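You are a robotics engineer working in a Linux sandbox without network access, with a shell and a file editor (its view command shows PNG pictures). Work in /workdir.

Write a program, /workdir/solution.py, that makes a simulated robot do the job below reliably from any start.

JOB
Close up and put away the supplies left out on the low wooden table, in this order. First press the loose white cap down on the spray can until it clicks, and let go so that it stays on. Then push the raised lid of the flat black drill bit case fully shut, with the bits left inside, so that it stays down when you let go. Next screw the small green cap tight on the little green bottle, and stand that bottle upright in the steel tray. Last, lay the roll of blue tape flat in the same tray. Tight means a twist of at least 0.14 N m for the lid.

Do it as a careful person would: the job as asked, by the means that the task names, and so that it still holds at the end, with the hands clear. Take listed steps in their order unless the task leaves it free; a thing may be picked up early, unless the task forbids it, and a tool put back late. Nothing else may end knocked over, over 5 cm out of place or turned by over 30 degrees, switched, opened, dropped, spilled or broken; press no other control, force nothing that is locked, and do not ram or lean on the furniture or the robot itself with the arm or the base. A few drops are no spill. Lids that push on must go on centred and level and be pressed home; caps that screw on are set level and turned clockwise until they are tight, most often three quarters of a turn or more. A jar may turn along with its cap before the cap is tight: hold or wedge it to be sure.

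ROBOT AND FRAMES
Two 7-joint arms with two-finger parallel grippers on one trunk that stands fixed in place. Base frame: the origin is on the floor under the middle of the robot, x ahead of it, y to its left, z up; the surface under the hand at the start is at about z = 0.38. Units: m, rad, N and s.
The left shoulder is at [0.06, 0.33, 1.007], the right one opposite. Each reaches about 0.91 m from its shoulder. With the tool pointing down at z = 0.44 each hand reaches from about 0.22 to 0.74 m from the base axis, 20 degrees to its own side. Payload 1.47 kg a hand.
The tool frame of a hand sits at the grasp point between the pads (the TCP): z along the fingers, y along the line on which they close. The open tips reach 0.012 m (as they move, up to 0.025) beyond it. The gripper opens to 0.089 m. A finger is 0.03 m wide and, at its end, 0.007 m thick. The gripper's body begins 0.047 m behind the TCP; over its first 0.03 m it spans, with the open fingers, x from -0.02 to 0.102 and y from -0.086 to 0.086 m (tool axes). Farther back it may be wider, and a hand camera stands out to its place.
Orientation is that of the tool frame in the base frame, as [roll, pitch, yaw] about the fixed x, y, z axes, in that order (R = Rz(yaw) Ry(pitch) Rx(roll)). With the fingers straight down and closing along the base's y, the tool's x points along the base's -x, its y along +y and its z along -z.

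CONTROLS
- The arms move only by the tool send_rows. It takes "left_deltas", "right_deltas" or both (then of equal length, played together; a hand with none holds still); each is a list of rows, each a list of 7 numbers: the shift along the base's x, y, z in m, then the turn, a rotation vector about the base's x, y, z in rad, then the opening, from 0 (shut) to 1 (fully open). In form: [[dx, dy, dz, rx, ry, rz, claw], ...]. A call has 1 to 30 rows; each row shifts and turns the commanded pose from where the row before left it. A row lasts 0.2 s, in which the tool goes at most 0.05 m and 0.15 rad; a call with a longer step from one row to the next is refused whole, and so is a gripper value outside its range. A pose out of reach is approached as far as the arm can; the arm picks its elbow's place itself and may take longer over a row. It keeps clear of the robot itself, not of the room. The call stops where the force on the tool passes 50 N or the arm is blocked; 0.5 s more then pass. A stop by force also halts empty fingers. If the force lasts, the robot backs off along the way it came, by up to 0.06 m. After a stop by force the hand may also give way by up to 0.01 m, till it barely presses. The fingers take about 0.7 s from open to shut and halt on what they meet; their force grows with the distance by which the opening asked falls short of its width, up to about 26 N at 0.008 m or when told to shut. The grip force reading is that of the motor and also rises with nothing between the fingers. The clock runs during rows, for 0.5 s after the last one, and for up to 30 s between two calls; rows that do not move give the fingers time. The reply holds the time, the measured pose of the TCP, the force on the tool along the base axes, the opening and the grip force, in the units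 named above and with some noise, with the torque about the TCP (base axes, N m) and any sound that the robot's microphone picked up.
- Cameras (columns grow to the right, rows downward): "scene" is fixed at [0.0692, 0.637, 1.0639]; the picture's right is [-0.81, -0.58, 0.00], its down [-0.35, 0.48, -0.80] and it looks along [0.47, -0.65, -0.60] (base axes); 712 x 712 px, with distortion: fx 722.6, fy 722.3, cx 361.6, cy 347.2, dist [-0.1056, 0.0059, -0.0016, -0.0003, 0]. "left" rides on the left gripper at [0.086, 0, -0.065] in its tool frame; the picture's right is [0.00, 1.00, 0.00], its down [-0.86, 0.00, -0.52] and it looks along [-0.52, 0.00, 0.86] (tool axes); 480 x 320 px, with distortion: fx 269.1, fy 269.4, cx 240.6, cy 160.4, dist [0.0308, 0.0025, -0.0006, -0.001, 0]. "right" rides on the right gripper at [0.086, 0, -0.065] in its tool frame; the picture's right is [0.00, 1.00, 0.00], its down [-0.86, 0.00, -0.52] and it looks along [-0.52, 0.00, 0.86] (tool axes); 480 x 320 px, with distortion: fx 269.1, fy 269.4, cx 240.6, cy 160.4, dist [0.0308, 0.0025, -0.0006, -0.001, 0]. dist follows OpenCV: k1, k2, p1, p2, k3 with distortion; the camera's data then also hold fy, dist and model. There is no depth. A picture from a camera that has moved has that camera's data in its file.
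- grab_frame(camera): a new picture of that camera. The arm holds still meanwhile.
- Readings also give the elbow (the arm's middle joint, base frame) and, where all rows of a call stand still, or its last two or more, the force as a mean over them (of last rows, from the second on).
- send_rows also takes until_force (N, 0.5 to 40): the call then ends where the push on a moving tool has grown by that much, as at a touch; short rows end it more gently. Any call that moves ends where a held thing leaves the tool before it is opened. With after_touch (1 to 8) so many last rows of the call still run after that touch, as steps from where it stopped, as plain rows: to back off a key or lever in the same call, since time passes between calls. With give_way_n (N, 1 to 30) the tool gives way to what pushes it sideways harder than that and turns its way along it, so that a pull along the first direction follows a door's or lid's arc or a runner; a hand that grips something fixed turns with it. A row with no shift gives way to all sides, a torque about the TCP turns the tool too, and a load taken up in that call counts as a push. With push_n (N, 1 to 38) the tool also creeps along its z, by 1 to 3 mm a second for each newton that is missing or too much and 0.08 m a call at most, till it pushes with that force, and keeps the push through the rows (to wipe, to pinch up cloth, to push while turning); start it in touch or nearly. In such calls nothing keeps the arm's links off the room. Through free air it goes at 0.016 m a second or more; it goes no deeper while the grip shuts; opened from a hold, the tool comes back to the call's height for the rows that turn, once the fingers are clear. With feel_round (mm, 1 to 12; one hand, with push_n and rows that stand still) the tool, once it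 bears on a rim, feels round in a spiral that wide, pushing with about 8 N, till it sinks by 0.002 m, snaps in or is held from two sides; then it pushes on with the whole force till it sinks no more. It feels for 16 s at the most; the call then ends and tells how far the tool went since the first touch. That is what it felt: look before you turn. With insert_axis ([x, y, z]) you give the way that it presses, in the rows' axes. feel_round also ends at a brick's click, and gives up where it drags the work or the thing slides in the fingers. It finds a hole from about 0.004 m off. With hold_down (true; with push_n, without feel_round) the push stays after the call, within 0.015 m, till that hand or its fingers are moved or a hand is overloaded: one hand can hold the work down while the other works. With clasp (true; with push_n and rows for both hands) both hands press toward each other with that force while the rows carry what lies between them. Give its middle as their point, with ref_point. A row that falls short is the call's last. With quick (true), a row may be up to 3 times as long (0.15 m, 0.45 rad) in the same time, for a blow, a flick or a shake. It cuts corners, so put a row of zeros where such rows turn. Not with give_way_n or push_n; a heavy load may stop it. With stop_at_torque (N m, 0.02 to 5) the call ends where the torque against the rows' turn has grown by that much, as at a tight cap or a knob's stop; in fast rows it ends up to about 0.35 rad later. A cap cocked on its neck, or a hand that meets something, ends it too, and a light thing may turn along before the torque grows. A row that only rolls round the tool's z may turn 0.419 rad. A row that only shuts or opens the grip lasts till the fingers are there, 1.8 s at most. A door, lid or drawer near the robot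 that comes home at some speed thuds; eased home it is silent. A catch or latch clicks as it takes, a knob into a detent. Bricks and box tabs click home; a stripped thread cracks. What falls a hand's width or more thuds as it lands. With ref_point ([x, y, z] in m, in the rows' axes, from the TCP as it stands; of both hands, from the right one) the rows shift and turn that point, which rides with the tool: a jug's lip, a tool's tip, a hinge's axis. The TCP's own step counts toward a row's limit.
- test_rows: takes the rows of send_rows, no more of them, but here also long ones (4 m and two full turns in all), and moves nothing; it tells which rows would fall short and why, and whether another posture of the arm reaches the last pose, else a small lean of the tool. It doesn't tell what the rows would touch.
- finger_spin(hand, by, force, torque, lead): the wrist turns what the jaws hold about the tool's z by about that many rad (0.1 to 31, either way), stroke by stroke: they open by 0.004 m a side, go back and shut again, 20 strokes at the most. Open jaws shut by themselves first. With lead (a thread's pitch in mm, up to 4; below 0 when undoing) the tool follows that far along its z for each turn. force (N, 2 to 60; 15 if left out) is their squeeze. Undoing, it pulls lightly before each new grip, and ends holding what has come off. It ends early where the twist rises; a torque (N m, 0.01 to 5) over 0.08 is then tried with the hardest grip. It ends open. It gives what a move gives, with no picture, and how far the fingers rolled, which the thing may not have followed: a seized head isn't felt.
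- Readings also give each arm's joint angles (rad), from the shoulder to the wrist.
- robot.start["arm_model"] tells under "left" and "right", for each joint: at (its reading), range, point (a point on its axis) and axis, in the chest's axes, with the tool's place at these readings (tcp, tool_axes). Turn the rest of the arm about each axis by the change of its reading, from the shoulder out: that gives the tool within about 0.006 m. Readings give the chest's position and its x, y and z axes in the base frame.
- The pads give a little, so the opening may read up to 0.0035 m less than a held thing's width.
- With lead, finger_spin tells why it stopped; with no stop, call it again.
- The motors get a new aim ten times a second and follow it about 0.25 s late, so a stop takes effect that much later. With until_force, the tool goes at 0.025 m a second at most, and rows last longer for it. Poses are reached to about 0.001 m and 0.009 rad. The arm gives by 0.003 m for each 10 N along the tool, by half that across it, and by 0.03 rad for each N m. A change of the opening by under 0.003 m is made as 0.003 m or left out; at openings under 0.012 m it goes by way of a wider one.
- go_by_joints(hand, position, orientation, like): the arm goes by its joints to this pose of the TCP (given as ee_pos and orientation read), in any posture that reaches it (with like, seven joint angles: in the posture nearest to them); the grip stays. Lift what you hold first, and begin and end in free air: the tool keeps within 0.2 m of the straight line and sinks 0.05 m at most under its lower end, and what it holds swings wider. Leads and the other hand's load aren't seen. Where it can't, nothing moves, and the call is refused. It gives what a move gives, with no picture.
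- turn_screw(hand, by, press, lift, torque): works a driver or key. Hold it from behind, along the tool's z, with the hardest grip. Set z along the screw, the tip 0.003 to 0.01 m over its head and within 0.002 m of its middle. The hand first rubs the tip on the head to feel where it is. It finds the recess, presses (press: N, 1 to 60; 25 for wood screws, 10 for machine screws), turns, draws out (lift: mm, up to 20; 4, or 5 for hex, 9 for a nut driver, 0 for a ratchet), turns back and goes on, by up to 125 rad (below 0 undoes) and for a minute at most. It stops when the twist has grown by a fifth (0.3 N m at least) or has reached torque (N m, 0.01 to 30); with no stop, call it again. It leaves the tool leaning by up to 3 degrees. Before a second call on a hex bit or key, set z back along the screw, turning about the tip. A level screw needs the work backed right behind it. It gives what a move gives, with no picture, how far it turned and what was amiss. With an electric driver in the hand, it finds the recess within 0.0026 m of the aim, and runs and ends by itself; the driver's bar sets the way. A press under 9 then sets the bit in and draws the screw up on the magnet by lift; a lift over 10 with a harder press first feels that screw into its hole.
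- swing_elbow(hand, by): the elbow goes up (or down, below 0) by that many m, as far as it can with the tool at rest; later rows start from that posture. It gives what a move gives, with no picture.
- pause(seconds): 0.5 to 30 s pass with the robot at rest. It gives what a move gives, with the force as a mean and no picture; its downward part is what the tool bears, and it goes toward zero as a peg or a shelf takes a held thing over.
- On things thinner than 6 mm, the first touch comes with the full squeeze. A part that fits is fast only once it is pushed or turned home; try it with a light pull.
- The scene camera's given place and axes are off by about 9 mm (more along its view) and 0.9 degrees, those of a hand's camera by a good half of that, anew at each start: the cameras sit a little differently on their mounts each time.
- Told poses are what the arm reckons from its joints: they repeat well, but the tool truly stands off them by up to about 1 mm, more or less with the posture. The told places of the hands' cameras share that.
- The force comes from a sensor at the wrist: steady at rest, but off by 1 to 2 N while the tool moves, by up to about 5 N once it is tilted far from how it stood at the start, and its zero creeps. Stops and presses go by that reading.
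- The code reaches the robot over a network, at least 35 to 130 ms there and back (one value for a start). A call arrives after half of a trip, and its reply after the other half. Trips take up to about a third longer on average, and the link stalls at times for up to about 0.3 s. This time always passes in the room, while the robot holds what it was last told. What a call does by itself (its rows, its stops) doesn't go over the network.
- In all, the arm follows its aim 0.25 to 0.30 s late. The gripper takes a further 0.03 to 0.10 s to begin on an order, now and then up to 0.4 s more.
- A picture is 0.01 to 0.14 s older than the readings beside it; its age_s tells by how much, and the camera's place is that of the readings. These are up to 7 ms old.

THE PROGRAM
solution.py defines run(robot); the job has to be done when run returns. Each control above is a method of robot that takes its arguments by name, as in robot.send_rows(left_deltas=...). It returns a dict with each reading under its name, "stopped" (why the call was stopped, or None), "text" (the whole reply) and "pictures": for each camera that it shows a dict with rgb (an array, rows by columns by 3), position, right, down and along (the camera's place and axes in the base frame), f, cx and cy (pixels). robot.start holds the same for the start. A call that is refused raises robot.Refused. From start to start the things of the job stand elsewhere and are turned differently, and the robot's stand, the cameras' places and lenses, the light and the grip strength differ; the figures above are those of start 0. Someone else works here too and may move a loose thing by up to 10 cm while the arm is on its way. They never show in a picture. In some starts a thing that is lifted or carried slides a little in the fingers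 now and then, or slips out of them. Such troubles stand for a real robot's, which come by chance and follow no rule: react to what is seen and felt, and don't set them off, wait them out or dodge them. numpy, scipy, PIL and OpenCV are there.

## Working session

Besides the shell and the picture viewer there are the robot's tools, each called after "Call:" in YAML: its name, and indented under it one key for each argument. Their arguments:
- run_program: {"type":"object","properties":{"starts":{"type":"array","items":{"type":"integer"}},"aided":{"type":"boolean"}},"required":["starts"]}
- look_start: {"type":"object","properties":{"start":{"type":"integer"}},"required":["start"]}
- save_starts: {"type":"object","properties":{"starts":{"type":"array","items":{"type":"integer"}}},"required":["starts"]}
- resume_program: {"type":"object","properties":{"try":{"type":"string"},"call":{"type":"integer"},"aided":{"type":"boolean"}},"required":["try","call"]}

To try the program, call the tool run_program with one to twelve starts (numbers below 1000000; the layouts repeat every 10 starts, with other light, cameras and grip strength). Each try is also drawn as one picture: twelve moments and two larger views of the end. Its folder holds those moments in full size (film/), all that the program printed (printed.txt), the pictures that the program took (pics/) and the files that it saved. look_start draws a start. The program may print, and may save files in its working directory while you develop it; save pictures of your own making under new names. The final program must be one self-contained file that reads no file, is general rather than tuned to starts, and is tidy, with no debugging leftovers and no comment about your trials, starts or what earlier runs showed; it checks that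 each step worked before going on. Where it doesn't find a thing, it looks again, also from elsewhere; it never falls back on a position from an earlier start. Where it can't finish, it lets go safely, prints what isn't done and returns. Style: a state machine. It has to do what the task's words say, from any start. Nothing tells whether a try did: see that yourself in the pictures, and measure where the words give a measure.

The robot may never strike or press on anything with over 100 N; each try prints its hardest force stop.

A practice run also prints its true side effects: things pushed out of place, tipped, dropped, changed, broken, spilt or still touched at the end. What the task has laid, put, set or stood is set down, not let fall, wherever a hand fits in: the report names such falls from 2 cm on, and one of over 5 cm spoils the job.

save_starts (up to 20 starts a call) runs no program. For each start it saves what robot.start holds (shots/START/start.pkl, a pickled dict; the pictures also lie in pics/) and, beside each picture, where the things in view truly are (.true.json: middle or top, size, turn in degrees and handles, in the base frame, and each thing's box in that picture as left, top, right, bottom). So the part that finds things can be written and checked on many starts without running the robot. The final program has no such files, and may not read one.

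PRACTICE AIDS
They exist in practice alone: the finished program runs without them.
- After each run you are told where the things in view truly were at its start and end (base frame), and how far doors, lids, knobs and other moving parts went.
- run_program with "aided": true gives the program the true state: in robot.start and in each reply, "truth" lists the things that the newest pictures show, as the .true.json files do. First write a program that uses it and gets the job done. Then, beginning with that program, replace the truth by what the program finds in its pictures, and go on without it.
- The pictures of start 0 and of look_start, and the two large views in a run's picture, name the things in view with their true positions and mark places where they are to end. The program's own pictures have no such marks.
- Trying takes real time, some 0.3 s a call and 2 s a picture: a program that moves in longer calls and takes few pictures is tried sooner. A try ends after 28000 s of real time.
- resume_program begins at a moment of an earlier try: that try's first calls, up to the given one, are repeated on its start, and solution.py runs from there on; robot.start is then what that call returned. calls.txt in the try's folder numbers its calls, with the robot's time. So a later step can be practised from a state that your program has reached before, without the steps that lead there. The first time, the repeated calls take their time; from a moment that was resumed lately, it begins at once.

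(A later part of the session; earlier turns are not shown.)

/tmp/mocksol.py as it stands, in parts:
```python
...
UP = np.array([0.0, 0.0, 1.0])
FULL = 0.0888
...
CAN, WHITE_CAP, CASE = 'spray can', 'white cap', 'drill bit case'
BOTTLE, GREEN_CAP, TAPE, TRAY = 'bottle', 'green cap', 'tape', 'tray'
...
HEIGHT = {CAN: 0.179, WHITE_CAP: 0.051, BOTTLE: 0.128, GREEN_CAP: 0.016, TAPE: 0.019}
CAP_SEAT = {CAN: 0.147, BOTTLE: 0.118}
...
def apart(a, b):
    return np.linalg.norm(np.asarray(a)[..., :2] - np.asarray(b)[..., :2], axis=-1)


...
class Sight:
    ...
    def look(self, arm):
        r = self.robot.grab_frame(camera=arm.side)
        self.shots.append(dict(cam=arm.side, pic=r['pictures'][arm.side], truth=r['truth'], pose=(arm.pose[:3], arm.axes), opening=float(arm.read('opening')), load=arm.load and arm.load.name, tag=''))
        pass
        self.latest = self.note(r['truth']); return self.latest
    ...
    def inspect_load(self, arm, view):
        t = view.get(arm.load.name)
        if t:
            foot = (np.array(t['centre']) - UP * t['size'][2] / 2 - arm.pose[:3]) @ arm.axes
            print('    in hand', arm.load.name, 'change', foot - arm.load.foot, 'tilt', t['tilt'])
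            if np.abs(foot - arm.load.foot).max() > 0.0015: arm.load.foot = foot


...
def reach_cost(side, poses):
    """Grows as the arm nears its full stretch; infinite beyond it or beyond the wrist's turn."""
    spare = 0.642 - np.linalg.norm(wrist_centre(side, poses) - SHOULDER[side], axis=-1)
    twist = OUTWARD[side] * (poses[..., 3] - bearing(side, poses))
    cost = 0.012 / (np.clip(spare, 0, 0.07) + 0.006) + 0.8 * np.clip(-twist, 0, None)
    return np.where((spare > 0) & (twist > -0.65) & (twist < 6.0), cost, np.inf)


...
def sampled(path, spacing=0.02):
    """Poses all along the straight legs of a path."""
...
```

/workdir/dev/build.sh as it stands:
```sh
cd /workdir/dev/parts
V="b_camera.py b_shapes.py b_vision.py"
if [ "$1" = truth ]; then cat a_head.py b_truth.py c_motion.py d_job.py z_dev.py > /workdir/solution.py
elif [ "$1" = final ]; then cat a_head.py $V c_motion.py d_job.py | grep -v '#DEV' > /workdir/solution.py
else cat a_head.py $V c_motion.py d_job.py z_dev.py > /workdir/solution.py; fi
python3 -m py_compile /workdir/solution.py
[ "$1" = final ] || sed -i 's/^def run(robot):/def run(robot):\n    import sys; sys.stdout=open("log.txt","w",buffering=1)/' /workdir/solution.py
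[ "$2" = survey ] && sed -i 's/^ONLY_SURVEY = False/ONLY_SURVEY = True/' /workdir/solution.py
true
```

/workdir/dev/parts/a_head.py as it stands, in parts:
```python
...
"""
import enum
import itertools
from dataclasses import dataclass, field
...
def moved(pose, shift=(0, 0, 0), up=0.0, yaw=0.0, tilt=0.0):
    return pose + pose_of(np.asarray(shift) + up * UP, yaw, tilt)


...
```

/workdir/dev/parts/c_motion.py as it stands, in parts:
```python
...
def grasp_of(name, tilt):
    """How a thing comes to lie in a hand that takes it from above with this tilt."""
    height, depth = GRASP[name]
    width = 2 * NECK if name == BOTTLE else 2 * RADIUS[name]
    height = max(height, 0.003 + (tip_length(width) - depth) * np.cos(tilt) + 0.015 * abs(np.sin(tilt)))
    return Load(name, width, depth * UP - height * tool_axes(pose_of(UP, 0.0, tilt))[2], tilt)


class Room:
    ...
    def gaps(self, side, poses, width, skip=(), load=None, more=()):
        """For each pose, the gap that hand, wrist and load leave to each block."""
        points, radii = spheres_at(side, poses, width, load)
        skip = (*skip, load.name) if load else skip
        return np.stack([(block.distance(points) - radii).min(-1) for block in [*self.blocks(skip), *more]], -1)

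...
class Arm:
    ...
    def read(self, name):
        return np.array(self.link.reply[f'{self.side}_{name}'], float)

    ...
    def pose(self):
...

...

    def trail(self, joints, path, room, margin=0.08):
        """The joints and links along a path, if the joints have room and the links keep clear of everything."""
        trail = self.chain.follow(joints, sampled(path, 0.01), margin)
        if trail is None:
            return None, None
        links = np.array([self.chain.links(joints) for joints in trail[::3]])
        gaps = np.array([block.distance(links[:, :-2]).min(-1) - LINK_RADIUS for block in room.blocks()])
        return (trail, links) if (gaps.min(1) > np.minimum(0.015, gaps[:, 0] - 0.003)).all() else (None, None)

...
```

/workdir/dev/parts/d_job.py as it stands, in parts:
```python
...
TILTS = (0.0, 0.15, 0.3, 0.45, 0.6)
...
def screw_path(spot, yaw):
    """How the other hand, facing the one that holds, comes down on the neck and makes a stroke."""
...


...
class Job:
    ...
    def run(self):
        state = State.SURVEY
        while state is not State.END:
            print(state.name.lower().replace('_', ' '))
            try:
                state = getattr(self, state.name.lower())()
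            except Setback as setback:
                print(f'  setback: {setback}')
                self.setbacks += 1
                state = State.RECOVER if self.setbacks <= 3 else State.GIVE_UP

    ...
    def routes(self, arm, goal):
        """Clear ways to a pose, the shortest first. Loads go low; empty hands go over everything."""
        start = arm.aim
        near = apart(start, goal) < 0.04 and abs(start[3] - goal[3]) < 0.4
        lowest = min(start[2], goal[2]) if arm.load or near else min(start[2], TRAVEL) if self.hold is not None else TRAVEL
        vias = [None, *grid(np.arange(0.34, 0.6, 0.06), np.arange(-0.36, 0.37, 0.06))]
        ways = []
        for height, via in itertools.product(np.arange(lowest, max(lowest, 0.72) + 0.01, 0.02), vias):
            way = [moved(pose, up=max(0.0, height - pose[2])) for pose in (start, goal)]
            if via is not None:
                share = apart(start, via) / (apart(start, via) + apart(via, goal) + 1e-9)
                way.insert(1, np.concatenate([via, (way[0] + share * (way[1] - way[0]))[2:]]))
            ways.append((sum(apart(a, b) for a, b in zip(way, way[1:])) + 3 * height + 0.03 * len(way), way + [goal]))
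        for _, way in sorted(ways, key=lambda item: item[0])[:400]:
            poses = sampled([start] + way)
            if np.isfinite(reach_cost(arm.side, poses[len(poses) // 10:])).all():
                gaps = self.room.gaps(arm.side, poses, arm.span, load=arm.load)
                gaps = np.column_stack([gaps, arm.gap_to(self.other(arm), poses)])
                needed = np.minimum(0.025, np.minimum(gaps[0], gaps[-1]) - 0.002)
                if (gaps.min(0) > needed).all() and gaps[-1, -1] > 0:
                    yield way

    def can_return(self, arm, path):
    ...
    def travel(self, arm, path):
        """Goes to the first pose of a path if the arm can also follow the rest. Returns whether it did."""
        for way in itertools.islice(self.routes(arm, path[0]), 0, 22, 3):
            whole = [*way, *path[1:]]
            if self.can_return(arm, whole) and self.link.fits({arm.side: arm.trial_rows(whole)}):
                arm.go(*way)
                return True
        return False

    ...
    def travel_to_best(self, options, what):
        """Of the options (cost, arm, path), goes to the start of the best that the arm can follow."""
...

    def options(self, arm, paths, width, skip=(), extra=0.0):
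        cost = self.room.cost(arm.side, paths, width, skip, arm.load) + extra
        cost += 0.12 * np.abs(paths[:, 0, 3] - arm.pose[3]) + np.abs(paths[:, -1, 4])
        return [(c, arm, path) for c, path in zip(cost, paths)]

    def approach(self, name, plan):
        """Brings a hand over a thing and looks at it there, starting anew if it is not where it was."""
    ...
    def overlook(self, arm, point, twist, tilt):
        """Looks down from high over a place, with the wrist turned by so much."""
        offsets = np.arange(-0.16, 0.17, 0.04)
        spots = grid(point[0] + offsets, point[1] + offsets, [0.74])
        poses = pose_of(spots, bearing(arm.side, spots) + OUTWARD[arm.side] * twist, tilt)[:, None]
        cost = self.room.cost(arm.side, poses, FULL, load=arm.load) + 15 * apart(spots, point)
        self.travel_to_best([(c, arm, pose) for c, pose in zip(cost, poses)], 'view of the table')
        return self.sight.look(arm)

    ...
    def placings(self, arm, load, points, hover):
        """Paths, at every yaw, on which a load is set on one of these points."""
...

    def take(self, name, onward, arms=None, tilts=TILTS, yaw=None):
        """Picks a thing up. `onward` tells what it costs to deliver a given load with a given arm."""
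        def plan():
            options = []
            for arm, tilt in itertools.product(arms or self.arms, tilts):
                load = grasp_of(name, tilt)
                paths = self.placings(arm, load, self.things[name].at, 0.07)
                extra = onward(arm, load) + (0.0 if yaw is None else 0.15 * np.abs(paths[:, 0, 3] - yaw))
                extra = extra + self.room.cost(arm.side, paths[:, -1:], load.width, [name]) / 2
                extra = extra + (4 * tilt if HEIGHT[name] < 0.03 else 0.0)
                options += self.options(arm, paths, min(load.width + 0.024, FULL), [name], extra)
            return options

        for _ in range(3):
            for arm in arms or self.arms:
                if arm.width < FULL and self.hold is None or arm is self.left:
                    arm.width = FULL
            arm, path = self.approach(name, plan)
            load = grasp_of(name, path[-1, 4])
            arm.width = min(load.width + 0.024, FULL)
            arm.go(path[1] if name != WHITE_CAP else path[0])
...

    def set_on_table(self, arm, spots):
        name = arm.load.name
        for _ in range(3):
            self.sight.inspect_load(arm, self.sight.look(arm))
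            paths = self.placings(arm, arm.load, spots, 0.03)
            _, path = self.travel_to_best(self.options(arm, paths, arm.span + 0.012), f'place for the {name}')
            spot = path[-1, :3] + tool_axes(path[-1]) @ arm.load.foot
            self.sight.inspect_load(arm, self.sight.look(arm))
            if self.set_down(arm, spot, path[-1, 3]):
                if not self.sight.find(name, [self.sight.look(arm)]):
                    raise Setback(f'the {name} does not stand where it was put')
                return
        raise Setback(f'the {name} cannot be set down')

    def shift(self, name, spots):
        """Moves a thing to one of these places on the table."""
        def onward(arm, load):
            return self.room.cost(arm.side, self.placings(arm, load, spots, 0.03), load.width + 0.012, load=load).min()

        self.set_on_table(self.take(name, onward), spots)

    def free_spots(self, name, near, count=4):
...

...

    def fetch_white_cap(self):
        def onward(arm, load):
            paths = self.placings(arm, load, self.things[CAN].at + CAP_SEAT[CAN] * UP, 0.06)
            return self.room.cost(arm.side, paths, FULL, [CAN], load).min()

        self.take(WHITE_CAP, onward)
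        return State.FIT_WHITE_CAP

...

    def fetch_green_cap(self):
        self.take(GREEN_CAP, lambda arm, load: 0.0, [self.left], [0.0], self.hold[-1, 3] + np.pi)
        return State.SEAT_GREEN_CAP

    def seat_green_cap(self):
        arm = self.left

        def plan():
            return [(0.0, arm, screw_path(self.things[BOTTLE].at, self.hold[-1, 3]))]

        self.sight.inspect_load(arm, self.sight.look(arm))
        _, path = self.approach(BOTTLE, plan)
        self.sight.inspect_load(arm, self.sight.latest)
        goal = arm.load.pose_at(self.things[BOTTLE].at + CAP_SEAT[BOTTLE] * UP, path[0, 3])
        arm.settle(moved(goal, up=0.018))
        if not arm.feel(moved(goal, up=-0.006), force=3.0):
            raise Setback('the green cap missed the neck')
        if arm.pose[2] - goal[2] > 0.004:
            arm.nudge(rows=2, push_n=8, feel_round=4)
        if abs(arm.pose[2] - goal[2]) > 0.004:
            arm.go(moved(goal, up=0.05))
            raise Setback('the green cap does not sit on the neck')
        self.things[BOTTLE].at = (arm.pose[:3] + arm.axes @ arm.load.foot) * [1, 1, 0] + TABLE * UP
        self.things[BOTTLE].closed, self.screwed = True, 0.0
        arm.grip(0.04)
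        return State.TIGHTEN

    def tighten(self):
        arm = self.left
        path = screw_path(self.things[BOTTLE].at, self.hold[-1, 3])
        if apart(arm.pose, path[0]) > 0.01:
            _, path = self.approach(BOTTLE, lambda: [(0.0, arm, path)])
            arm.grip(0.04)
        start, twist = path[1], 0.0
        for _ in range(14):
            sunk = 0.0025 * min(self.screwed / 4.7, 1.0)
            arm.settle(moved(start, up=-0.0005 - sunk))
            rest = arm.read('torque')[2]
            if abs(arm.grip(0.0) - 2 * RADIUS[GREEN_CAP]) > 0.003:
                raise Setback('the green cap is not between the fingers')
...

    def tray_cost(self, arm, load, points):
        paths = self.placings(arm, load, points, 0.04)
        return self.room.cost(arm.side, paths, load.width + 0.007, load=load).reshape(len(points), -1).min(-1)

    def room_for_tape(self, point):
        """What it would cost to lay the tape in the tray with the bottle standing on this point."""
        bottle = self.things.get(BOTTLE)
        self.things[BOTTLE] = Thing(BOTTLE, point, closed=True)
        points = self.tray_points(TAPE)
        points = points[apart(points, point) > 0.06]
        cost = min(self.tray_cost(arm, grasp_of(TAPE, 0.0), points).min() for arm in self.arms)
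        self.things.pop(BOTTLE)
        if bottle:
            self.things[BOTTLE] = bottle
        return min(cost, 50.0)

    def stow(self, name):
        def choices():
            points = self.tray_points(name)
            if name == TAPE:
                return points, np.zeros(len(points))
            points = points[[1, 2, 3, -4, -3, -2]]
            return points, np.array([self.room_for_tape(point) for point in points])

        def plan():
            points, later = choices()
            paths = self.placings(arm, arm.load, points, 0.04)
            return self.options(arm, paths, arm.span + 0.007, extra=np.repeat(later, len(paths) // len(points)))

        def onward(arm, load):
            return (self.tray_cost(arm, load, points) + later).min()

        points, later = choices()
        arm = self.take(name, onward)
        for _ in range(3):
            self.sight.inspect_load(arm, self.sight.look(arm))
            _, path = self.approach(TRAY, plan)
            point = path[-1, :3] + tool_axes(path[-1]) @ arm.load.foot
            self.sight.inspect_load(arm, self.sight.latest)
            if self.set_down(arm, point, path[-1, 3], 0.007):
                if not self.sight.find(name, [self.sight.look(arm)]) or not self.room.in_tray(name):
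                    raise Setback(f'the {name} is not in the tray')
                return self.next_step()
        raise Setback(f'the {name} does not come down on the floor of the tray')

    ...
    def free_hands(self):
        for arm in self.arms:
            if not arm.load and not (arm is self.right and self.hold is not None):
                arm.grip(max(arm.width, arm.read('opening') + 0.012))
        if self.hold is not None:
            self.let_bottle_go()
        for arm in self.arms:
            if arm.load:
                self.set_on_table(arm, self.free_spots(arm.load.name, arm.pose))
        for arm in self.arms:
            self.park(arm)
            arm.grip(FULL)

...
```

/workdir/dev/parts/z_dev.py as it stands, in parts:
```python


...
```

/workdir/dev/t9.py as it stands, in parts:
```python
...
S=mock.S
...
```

```bash
cd /workdir/dev && python3 - <<'E'
p='parts/d_job.py'; s=open(p).read()
def rep(a,b):
    global s
    assert s.count(a)==1,(s.count(a),a)
    s=s.replace(a,b)
rep('''    def options(self, arm, paths, width, skip=(), extra=0.0):
        cost = self.room.cost(arm.side, paths, width, skip, arm.load) + extra
        cost += 0.12 * np.abs(paths[:, 0, 3] - arm.pose[3]) + np.abs(paths[:, -1, 4])
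        return [(c, arm, path) for c, path in zip(cost, paths)]
''','''    def options(self, arm, paths, width, skip=(), extra=0.0, load=None):
        """The paths as options (cost, arm, path), the best first."""
        cost = self.room.cost(arm.side, paths, width, skip, load) + extra
        cost += 0.12 * np.abs(paths[:, 0, 3] - arm.pose[3]) + np.abs(paths[:, -1, 4])
        return [(cost[i], arm, paths[i]) for i in np.argsort(cost)]
''')
rep('''        cost = self.room.cost(arm.side, poses, FULL, load=arm.load) + 15 * apart(spots, point)
        self.travel_to_best([(c, arm, pose) for c, pose in zip(cost, poses)], 'view of the table')
''','''        self.travel_to_best(self.options(arm, poses, FULL, extra=15 * apart(spots, point)), 'view of the table')
''')
rep('''        """Picks a thing up. `onward` tells what it costs to deliver a given load with a given arm."""
        def plan():
            options = []
            for arm, tilt in itertools.product(arms or self.arms, tilts):
                load = grasp_of(name, tilt)
                paths = self.placings(arm, load, self.things[name].at, 0.07)
                extra = onward(arm, load) + (0.0 if yaw is None else 0.15 * np.abs(paths[:, 0, 3] - yaw))
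                extra = extra + self.room.cost(arm.side, paths[:, -1:], load.width, [name]) / 2
                extra = extra + (4 * tilt if HEIGHT[name] < 0.03 else 0.0)
                options += self.options(arm, paths, min(load.width + 0.024, FULL), [name], extra)
            return options
''','''        """Picks a thing up. `onward` gives the options for delivering a given load with a given arm."""
        def plan():
            options = []
            for arm, tilt in itertools.product(arms or self.arms, tilts):
                load = grasp_of(name, tilt)
                paths = self.placings(arm, load, self.things[name].at, 0.07)
                extra, _, delivery = onward(arm, load)[0]
                extra += (4 * tilt if HEIGHT[name] < 0.03 else 0.0) + 0.06 * np.abs(paths[:, 0, 3] - delivery[0, 3])
                extra += self.room.cost(arm.side, paths[:, -1:], load.width, [name]) / 2
                grasps = self.options(arm, paths, min(load.width + 0.024, FULL), [name], extra)
                cost, _, grasp = grasps[0]
                if np.isfinite(cost):
                    trail, _ = arm.trail(arm.joints, [arm.aim, *grasp, grasp[0], *delivery], self.room, gap=0.025)
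                    options += [(cost + 4.0 * (trail is None), arm, path) for cost, _, path in grasps]
            return options
''')
rep("def take(self, name, onward, arms=None, tilts=TILTS, yaw=None):","def take(self, name, onward, arms=None, tilts=TILTS):")
rep('''    def set_on_table(self, arm, spots):
''','''    def table_options(self, arm, load, spots):
        return self.options(arm, self.placings(arm, load, spots, 0.03), load.width + 0.012, load=load)

    def set_on_table(self, arm, spots):
''')
rep('''            paths = self.placings(arm, arm.load, spots, 0.03)
            _, path = self.travel_to_best(self.options(arm, paths, arm.span + 0.012), f'place for the {name}')
''','''            _, path = self.travel_to_best(self.table_options(arm, arm.load, spots), f'place for the {name}')
''')
rep('''        def onward(arm, load):
            return self.room.cost(arm.side, self.placings(arm, load, spots, 0.03), load.width + 0.012, load=load).min()

        self.set_on_table(self.take(name, onward), spots)
''','''        self.set_on_table(self.take(name, lambda arm, load: self.table_options(arm, load, spots)), spots)
''')
rep('''    def fetch_white_cap(self):
        def onward(arm, load):
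            paths = self.placings(arm, load, self.things[CAN].at + CAP_SEAT[CAN] * UP, 0.06)
            return self.room.cost(arm.side, paths, FULL, [CAN], load).min()

        self.take(WHITE_CAP, onward)
''','''    def can_options(self, arm, load):
        paths = self.placings(arm, load, self.things[CAN].at + CAP_SEAT[CAN] * UP, 0.06)
        return self.options(arm, paths, FULL, [CAN], load=load)

    def fetch_white_cap(self):
        self.take(WHITE_CAP, self.can_options)
''')
rep('''
        def plan():
            seat = self.things[CAN].at + CAP_SEAT[CAN] * UP
            return self.options(arm, self.placings(arm, arm.load, seat, 0.06), FULL, [CAN])

        self.sight.inspect_load(arm, self.sight.look(arm))
        _, path = self.approach(CAN, plan)
''','''        self.sight.inspect_load(arm, self.sight.look(arm))
        _, path = self.approach(CAN, lambda: self.can_options(arm, arm.load))
''')
rep('''    def fetch_green_cap(self):
        self.take(GREEN_CAP, lambda arm, load: 0.0, [self.left], [0.0], self.hold[-1, 3] + np.pi)
''','''    def neck_options(self, *_):
        return [(0.0, self.left, screw_path(self.things[BOTTLE].at, self.hold[-1, 3]))]

    def fetch_green_cap(self):
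        self.take(GREEN_CAP, self.neck_options, [self.left], [0.0])
''')
rep('''        arm = self.left

        def plan():
            return [(0.0, arm, screw_path(self.things[BOTTLE].at, self.hold[-1, 3]))]

        self.sight.inspect_load(arm, self.sight.look(arm))
        _, path = self.approach(BOTTLE, plan)
''','''        arm = self.left
        self.sight.inspect_load(arm, self.sight.look(arm))
        _, path = self.approach(BOTTLE, self.neck_options)
''')
rep("self.approach(BOTTLE, lambda: [(0.0, arm, path)])","self.approach(BOTTLE, self.neck_options)")
a=s.index("    def tray_cost(self"); b=s.index("    def room_for_tape")
s=s[:a]+'''    def tray_options(self, arm, load, points, extra):
        paths = self.placings(arm, load, points, 0.04)
        return self.options(arm, paths, load.width + 0.007, (), np.repeat(extra, len(paths) // len(points)), load)

'''+s[b:]
rep("cost = min(self.tray_cost(arm, grasp_of(TAPE, 0.0), points).min() for arm in self.arms)","cost = min(self.tray_options(arm, grasp_of(TAPE, 0.0), points, np.zeros(len(points)))[0][0] for arm in self.arms)")
rep('''        def plan():
            points, later = choices()
            paths = self.placings(arm, arm.load, points, 0.04)
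            return self.options(arm, paths, arm.span + 0.007, extra=np.repeat(later, len(paths) // len(points)))

        def onward(arm, load):
            return (self.tray_cost(arm, load, points) + later).min()

        points, later = choices()
        arm = self.take(name, onward)
''','''        places = choices()
        arm = self.take(name, lambda arm, load: self.tray_options(arm, load, *places))
''')
rep("self.approach(TRAY, plan)","self.approach(TRAY, lambda: self.tray_options(arm, arm.load, *choices()))")
open(p,'w').write(s)
p='parts/c_motion.py'; s=open(p).read()
rep("def trail(self, joints, path, room, margin=0.08):","def trail(self, joints, path, room, margin=0.08, gap=0.015):")
rep("np.minimum(0.015, gaps[:, 0] - 0.003)","np.minimum(gap, gaps[:, 0] - 0.003)")
open(p,'w').write(s)
E
cat > mk.sh <<'E'
# mock summary
OMP_NUM_THREADS=1 python3 mock.py $1 $2 2>&1 | sed -E 's/ [0-9]+\.[0-9]+(r[0-9]+)?//g; s/setback \(note\) swing dev//' | cut -c1-130 | head -60
E
sh mk.sh 0 30
```

```text
0 DONE t=358 calls=196 cpu=49 setback: no clear way to the spray can
1 DONE t=283 calls=170 cpu=8 
2 DONE t=279 calls=168 cpu=7 
3 DONE t=297 calls=172 cpu=13 
4 DONE t=293 calls=176 cpu=8 
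5 DONE t=275 calls=159 cpu=8 
6 DONE t=281 calls=169 cpu=9 
7 DONE t=282 calls=166 cpu=8 
8 DONE t=272 calls=159 cpu=7 
9 DONE t=286 calls=165 cpu=8 
10 FAIL t=248 calls=116 cpu=34 setback: no clear way to the spray can | setback: no clear way to the spray can | setback: no clear
11 DONE t=284 calls=169 cpu=8 
12 DONE t=278 calls=168 cpu=7 
13 DONE t=287 calls=168 cpu=9 
14 DONE t=275 calls=174 cpu=9 
15 DONE t=276 calls=160 cpu=8 
16 DONE t=281 calls=170 cpu=9 
17 DONE t=283 calls=167 cpu=8 
18 DONE t=266 calls=161 cpu=9 
19 DONE t=286 calls=165 cpu=8 
20 DONE t=273 calls=161 cpu=8 
21 DONE t=287 calls=169 cpu=8 
22 DONE t=270 calls=168 cpu=7 
23 DONE t=279 calls=166 cpu=11 
24 DONE t=268 calls=168 cpu=8 
25 DONE t=379 calls=218 cpu=32 setback: no clear way to the spray can | setback: no clear way to the spray can
26 DONE t=271 calls=170 cpu=7 
27 DONE t=278 calls=171 cpu=8 
28 DONE t=269 calls=160 cpu=7 
29 DONE t=285 calls=165 cpu=9 
```

```bash
cd /workdir/dev && for s in 0 10 25; do grep -A16 "fetch white cap" /tmp/mock$s.txt | head -13 | cut -c1-150 | grep -v "o 0.0888"; OMP_NUM_THREADS=1 python3 t9.py $s 2>&1 | head -2 | cut -c1-200; done
```

```text
fetch white cap
    try white cap right cost 1.42 [ 0.28  -0.17   0.418 -2.7    0.3  ]
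    r 49.0 [0.28, -0.17, 0.418] yaw -2.70 tilt 0.30 F [0, 0, np.float64(2.831068712794149e-13)] Tz 0 o 0.066 q [0.5, 1.3, 0.0, 2.1, -0.5, 0.0, 0.6] 
    r 49.9 [0.28, -0.17, 0.443] yaw -2.70 tilt 0.30 F [0, 0, 0] Tz 0 o 0.066 q [0.4, 1.3, 0.0, 2.2, -0.5, 0.0, 0.6] 
fit white cap
    in hand white cap change [ 0. -0. -0.] tilt 0
    try spray can right cost 0.67 [ 0.383 -0.396  0.565 -1.05   0.3  ]
    try spray can right cost 0.77 [ 0.383 -0.396  0.565 -0.6    0.3  ]
    try spray can right cost 0.92 [ 0.383 -0.396  0.565 -1.5    0.3  ]
    try spray can right cost 0.98 [ 0.383 -0.396  0.565 -0.15   0.3  ]
CR right [ 0.383 -0.396  0.565 -1.05   0.3  ] (array([2.17, 0.81, 2.04, 0.57, 0.62, 0.94, 2.49]), array([ 0.88,  0.53, -1.01,  2.25, -2.44, -0.72, -0.17])) True None
[(0.105, 6), (0.008, 12), (0.132, 12)]
fetch white cap
    try white cap right cost 1.84 [ 0.28  -0.17   0.418 -2.7    0.3  ]
    r 49.0 [0.28, -0.17, 0.418] yaw -2.70 tilt 0.30 F [0, 0, np.float64(2.831068712794149e-13)] Tz 0 o 0.066 q [0.5, 1.3, 0.0, 2.1, -0.5, 0.0, 0.6] 
    r 49.9 [0.28, -0.17, 0.443] yaw -2.70 tilt 0.30 F [0, 0, 0] Tz 0 o 0.066 q [0.4, 1.3, 0.0, 2.2, -0.5, 0.0, 0.6] 
fit white cap
    in hand white cap change [ 0. -0. -0.] tilt 0
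    try spray can right cost 1.04 [ 0.349  -0.4799  0.565  -1.2     0.3   ]
    try spray can right cost 1.56 [ 0.349  -0.4799  0.565  -0.75    0.3   ]
    try spray can right cost 2.06 [ 0.349  -0.4799  0.565   0.      0.3   ]
    try spray can right cost 3.59 [ 0.349  -0.4799  0.565  -1.65    0.3   ]
CR right [ 0.349  -0.4799  0.565  -1.2     0.3   ] (array([2.42, 0.81, 2.36, 0.51, 0.35, 1.02, 2.49]), array([ 0.63,  0.41, -0.68,  2.22, -2.7 , -0.64,  0.1 ])) True None
[(0.105, 6), (-0.009, 12), (0.197, 12)]
fetch white cap
    try white cap right cost 5.93 [ 0.28  -0.12   0.418 -1.95   0.15 ]
    r 45.7 [0.28, -0.12, 0.418] yaw -1.95 tilt 0.15 F [0, 0, 0] Tz 0 o 0.066 q [0.9, 1.3, -0.1, 2.1, -0.2, -0.2, -0.1] 
    r 46.6 [0.28, -0.12, 0.443] yaw -1.95 tilt 0.15 F [0, 0, 0] Tz 0 o 0.066 q [0.9, 1.3, -0.1, 2.2, -0.2, -0.2, -0.1] 
fit white cap
    in hand white cap change [-0. -0. -0.] tilt 0
    try spray can right cost 0.88 [ 0.5243 -0.1802  0.565  -1.05    0.15  ]
    try spray can right cost 0.96 [ 0.5243 -0.1802  0.565  -0.6     0.15  ]
    try spray can right cost 1.00 [ 0.5243 -0.1802  0.565  -0.15    0.15  ]
  setback: no clear way to the spray can
CR right [ 0.5243 -0.1802  0.565  -1.05    0.15  ] (array([2.18, 0.8 , 2.32, 0.47, 2.41, 1.49, 0.46]), array([-0.41, -0.  ,  0.73,  2.69,  0.01,  0.45, -2.6 ])) True None
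[(0.055, 6), (-0.007, 12), (0.177, 12)]
```

```bash
cd /workdir/dev && python3 - <<'E'
p='parts/d_job.py'; s=open(p).read()
s=s.replace("""                    options += [(cost + 4.0""","""                    print('      grasp', arm.side, tilt, 'cost %.2f' % cost, 'yaws', grasp[0, 3].round(2), delivery[0, 3].round(2), None if trail is None else (np.abs(trail[:, 5]).min().round(2), trail[-1].round(1)))  #DEV
                    options += [(cost + 4.0""")
open(p,'w').write(s)
E
for s in 0 10 25; do sh mk.sh $s $((s+1)); grep -A12 "fetch white cap" /tmp/mock$s.txt | head -12 | cut -c1-150 | grep grasp; done
```

```text
0 DONE t=358 calls=196 cpu=52 setback: no clear way to the spray can
      grasp right 0.0 cost 2.01 yaws -0.45 -0.45 None
      grasp right 0.15 cost 1.30 yaws -2.55 -0.45 None
      grasp right 0.3 cost 1.42 yaws -2.7 -0.75 (np.float64(0.0), array([ 0.9,  1.5, -0.9,  2.5, -0.8, -1. , -1.1]))
      grasp right 0.45 cost 1.79 yaws -2.85 -0.9 (np.float64(0.12), array([ 0.3,  0.9, -0.3,  2.3, -2.6,  0.3,  0.4]))
      grasp right 0.6 cost 2.10 yaws -2.85 -1.05 (np.float64(0.2), array([ 0.3,  0.9, -0.2,  2.4, -2.2,  0.5,  0.3]))
10 FAIL t=248 calls=116 cpu=38 setback: no clear way to the spray can | setback: no clear way to the spray can | setback: no clear
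      grasp right 0.0 cost 2.45 yaws -0.45 -1.05 None
      grasp right 0.15 cost 1.52 yaws -2.55 -1.05 None
      grasp right 0.3 cost 1.84 yaws -2.7 -1.05 (np.float64(0.0), array([ 0.7,  1.5, -0.9,  2.5, -0.8, -1. , -1. ]))
      grasp right 0.45 cost 2.24 yaws -2.85 -1.35 None
      grasp right 0.6 cost 2.48 yaws -2.85 -1.35 (np.float64(0.2), array([ 0.2,  0.9, -0.3,  2.4, -2.2,  0.4,  0.4]))
25 DONE t=379 calls=218 cpu=36 setback: no clear way to the spray can | setback: no clear way to the spray can
      grasp right 0.0 cost 2.70 yaws -1.35 0.0 None
      grasp right 0.15 cost 1.93 yaws -1.95 -0.15 None
      grasp right 0.3 cost 2.19 yaws -2.55 -0.3 None
      grasp right 0.45 cost 2.42 yaws -4.2 -0.3 None
      grasp right 0.6 cost 2.66 yaws -4.35 -0.3 None
```

```bash
cd /workdir/dev && python3 - <<'E'
p='parts/d_job.py'; s=open(p).read()
def rep(a,b):
    global s
    assert s.count(a)==1,(s.count(a),a)
    s=s.replace(a,b)
rep('''        """Clear ways to a pose, the shortest first. Loads go low; empty hands go over everything."""''','''        """Clear ways to a pose, two at each height, the shortest first. Loads go low; empty hands go over everything."""''')
rep('''            ways.append((sum(apart(a, b) for a, b in zip(way, way[1:])) + 3 * height + 0.03 * len(way), way + [goal]))
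        for _, way in sorted(ways, key=lambda item: item[0])[:400]:
            poses = sampled([start] + way)
            if np.isfinite(reach_cost(arm.side, poses[len(poses) // 10:])).all():
''','''            ways.append((sum(apart(a, b) for a, b in zip(way, way[1:])) + 3 * height + 0.03 * len(way), height, way + [goal]))
        found = collections.Counter()
        for _, height, way in sorted(ways, key=lambda item: item[0]):
            poses = sampled([start] + way)
            if found[height] < 4 and np.isfinite(reach_cost(arm.side, poses[len(poses) // 10:])).all():
''')
rep('''                    yield way
''','''                    found[height] += 1
                    if found[height] in (1, 4):
                        yield way
''')
rep("for way in itertools.islice(self.routes(arm, path[0]), 0, 22, 3):","for way in self.routes(arm, path[0]):")
rep("np.arange(lowest, max(lowest, 0.72) + 0.01, 0.02)","np.arange(lowest, max(lowest, 0.72) + 0.01, 0.03)")
rep('''                    trail, _ = arm.trail(arm.joints, [arm.aim, *grasp, grasp[0], *delivery], self.room, gap=0.025)
''','''                    lifted = moved(grasp[-1], up=delivery[0, 2] - grasp[-1, 2])
                    trail, _ = arm.trail(arm.joints, [arm.aim, *grasp, lifted, *delivery], self.room, gap=0.02)
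''')
rep("cost + 4.0 * (trail is None)","cost + (4.0 if trail is None else max(abs(trail[-1, 4]) - 1.0, 0.0))")
open(p,'w').write(s)
p='parts/a_head.py'; s=open(p).read()
rep("import enum\n","import collections\nimport enum\n")
open(p,'w').write(s)
E
for s in 0 10 25; do sh mk.sh $s $((s+1)); grep -A12 "fetch white cap" /tmp/mock$s.txt | head -12 | cut -c1-150 | grep grasp; done
```

```text
0 DONE t=277 calls=166 cpu=13 
      grasp right 0.0 cost 2.01 yaws -0.45 -0.45 (np.float64(0.01), array([-0.1,  0.9, -0.2,  2.5, -0.8, -0.2, -2.2]))
      grasp right 0.15 cost 1.30 yaws -2.55 -0.45 None
      grasp right 0.3 cost 1.42 yaws -2.7 -0.75 (np.float64(0.0), array([-0. ,  0.8, -0.1,  2.3, -2.7,  0.2,  0.2]))
      grasp right 0.45 cost 1.79 yaws -2.85 -0.9 (np.float64(0.17), array([ 0. ,  0.8, -0.1,  2.4, -2.5,  0.4,  0.2]))
      grasp right 0.6 cost 2.10 yaws -2.85 -1.05 (np.float64(0.2), array([ 0.1,  0.9, -0. ,  2.4, -2.2,  0.6,  0.2]))
10 DONE t=341 calls=192 cpu=26 setback: no clear way to the spray can
      grasp right 0.0 cost 2.45 yaws -0.45 -1.05 (np.float64(0.01), array([-0.4,  0.9, -0.2,  2.5, -0.7, -0.2, -1.9]))
      grasp right 0.15 cost 1.52 yaws -2.55 -1.05 (np.float64(0.0), array([ 0.2,  1.1, -0.6,  2.5, -0.8, -0.6, -1.5]))
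      grasp right 0.3 cost 1.84 yaws -2.7 -1.05 (np.float64(0.0), array([ 0.7,  1.5, -0.9,  2.5, -0.8, -1. , -1. ]))
      grasp right 0.45 cost 2.24 yaws -2.85 -1.35 None
      grasp right 0.6 cost 2.48 yaws -2.85 -1.35 (np.float64(0.2), array([-0.1,  0.9, -0.1,  2.4, -2.2,  0.6,  0.3]))
25 DONE t=329 calls=193 cpu=20 setback: no clear way to the spray can
      grasp right 0.0 cost 2.70 yaws -1.35 0.0 None
      grasp right 0.15 cost 1.93 yaws -1.95 -0.15 None
      grasp right 0.3 cost 2.19 yaws -2.55 -0.3 None
      grasp right 0.45 cost 2.42 yaws -4.2 -0.3 None
      grasp right 0.6 cost 2.66 yaws -4.35 -0.3 None
```

```bash
cd /workdir/dev && python3 - <<'E'
p='parts/d_job.py'; s=open(p).read()
def rep(a,b):
    global s
    assert s.count(a)==1,(s.count(a),a)
    s=s.replace(a,b)
rep("self.free_spots(arm.load.name, arm.pose)","self.free_spots(arm.load.name, [max(arm.pose[0], 0.42), arm.pose[1]])")
rep("self.setbacks <= 3","self.setbacks <= 5")
open(p,'w').write(s)
E
sh mk.sh 0 50 | awk '{ if ($0 ~ /setback|FAIL/) print; else n++ } END {print n, "clean"}'; sh build.sh truth survey
```

```text
10 DONE t=338 calls=191 cpu=22 setback: no clear way to the spray can
25 DONE t=328 calls=192 cpu=18 setback: no clear way to the spray can
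48 clean
```

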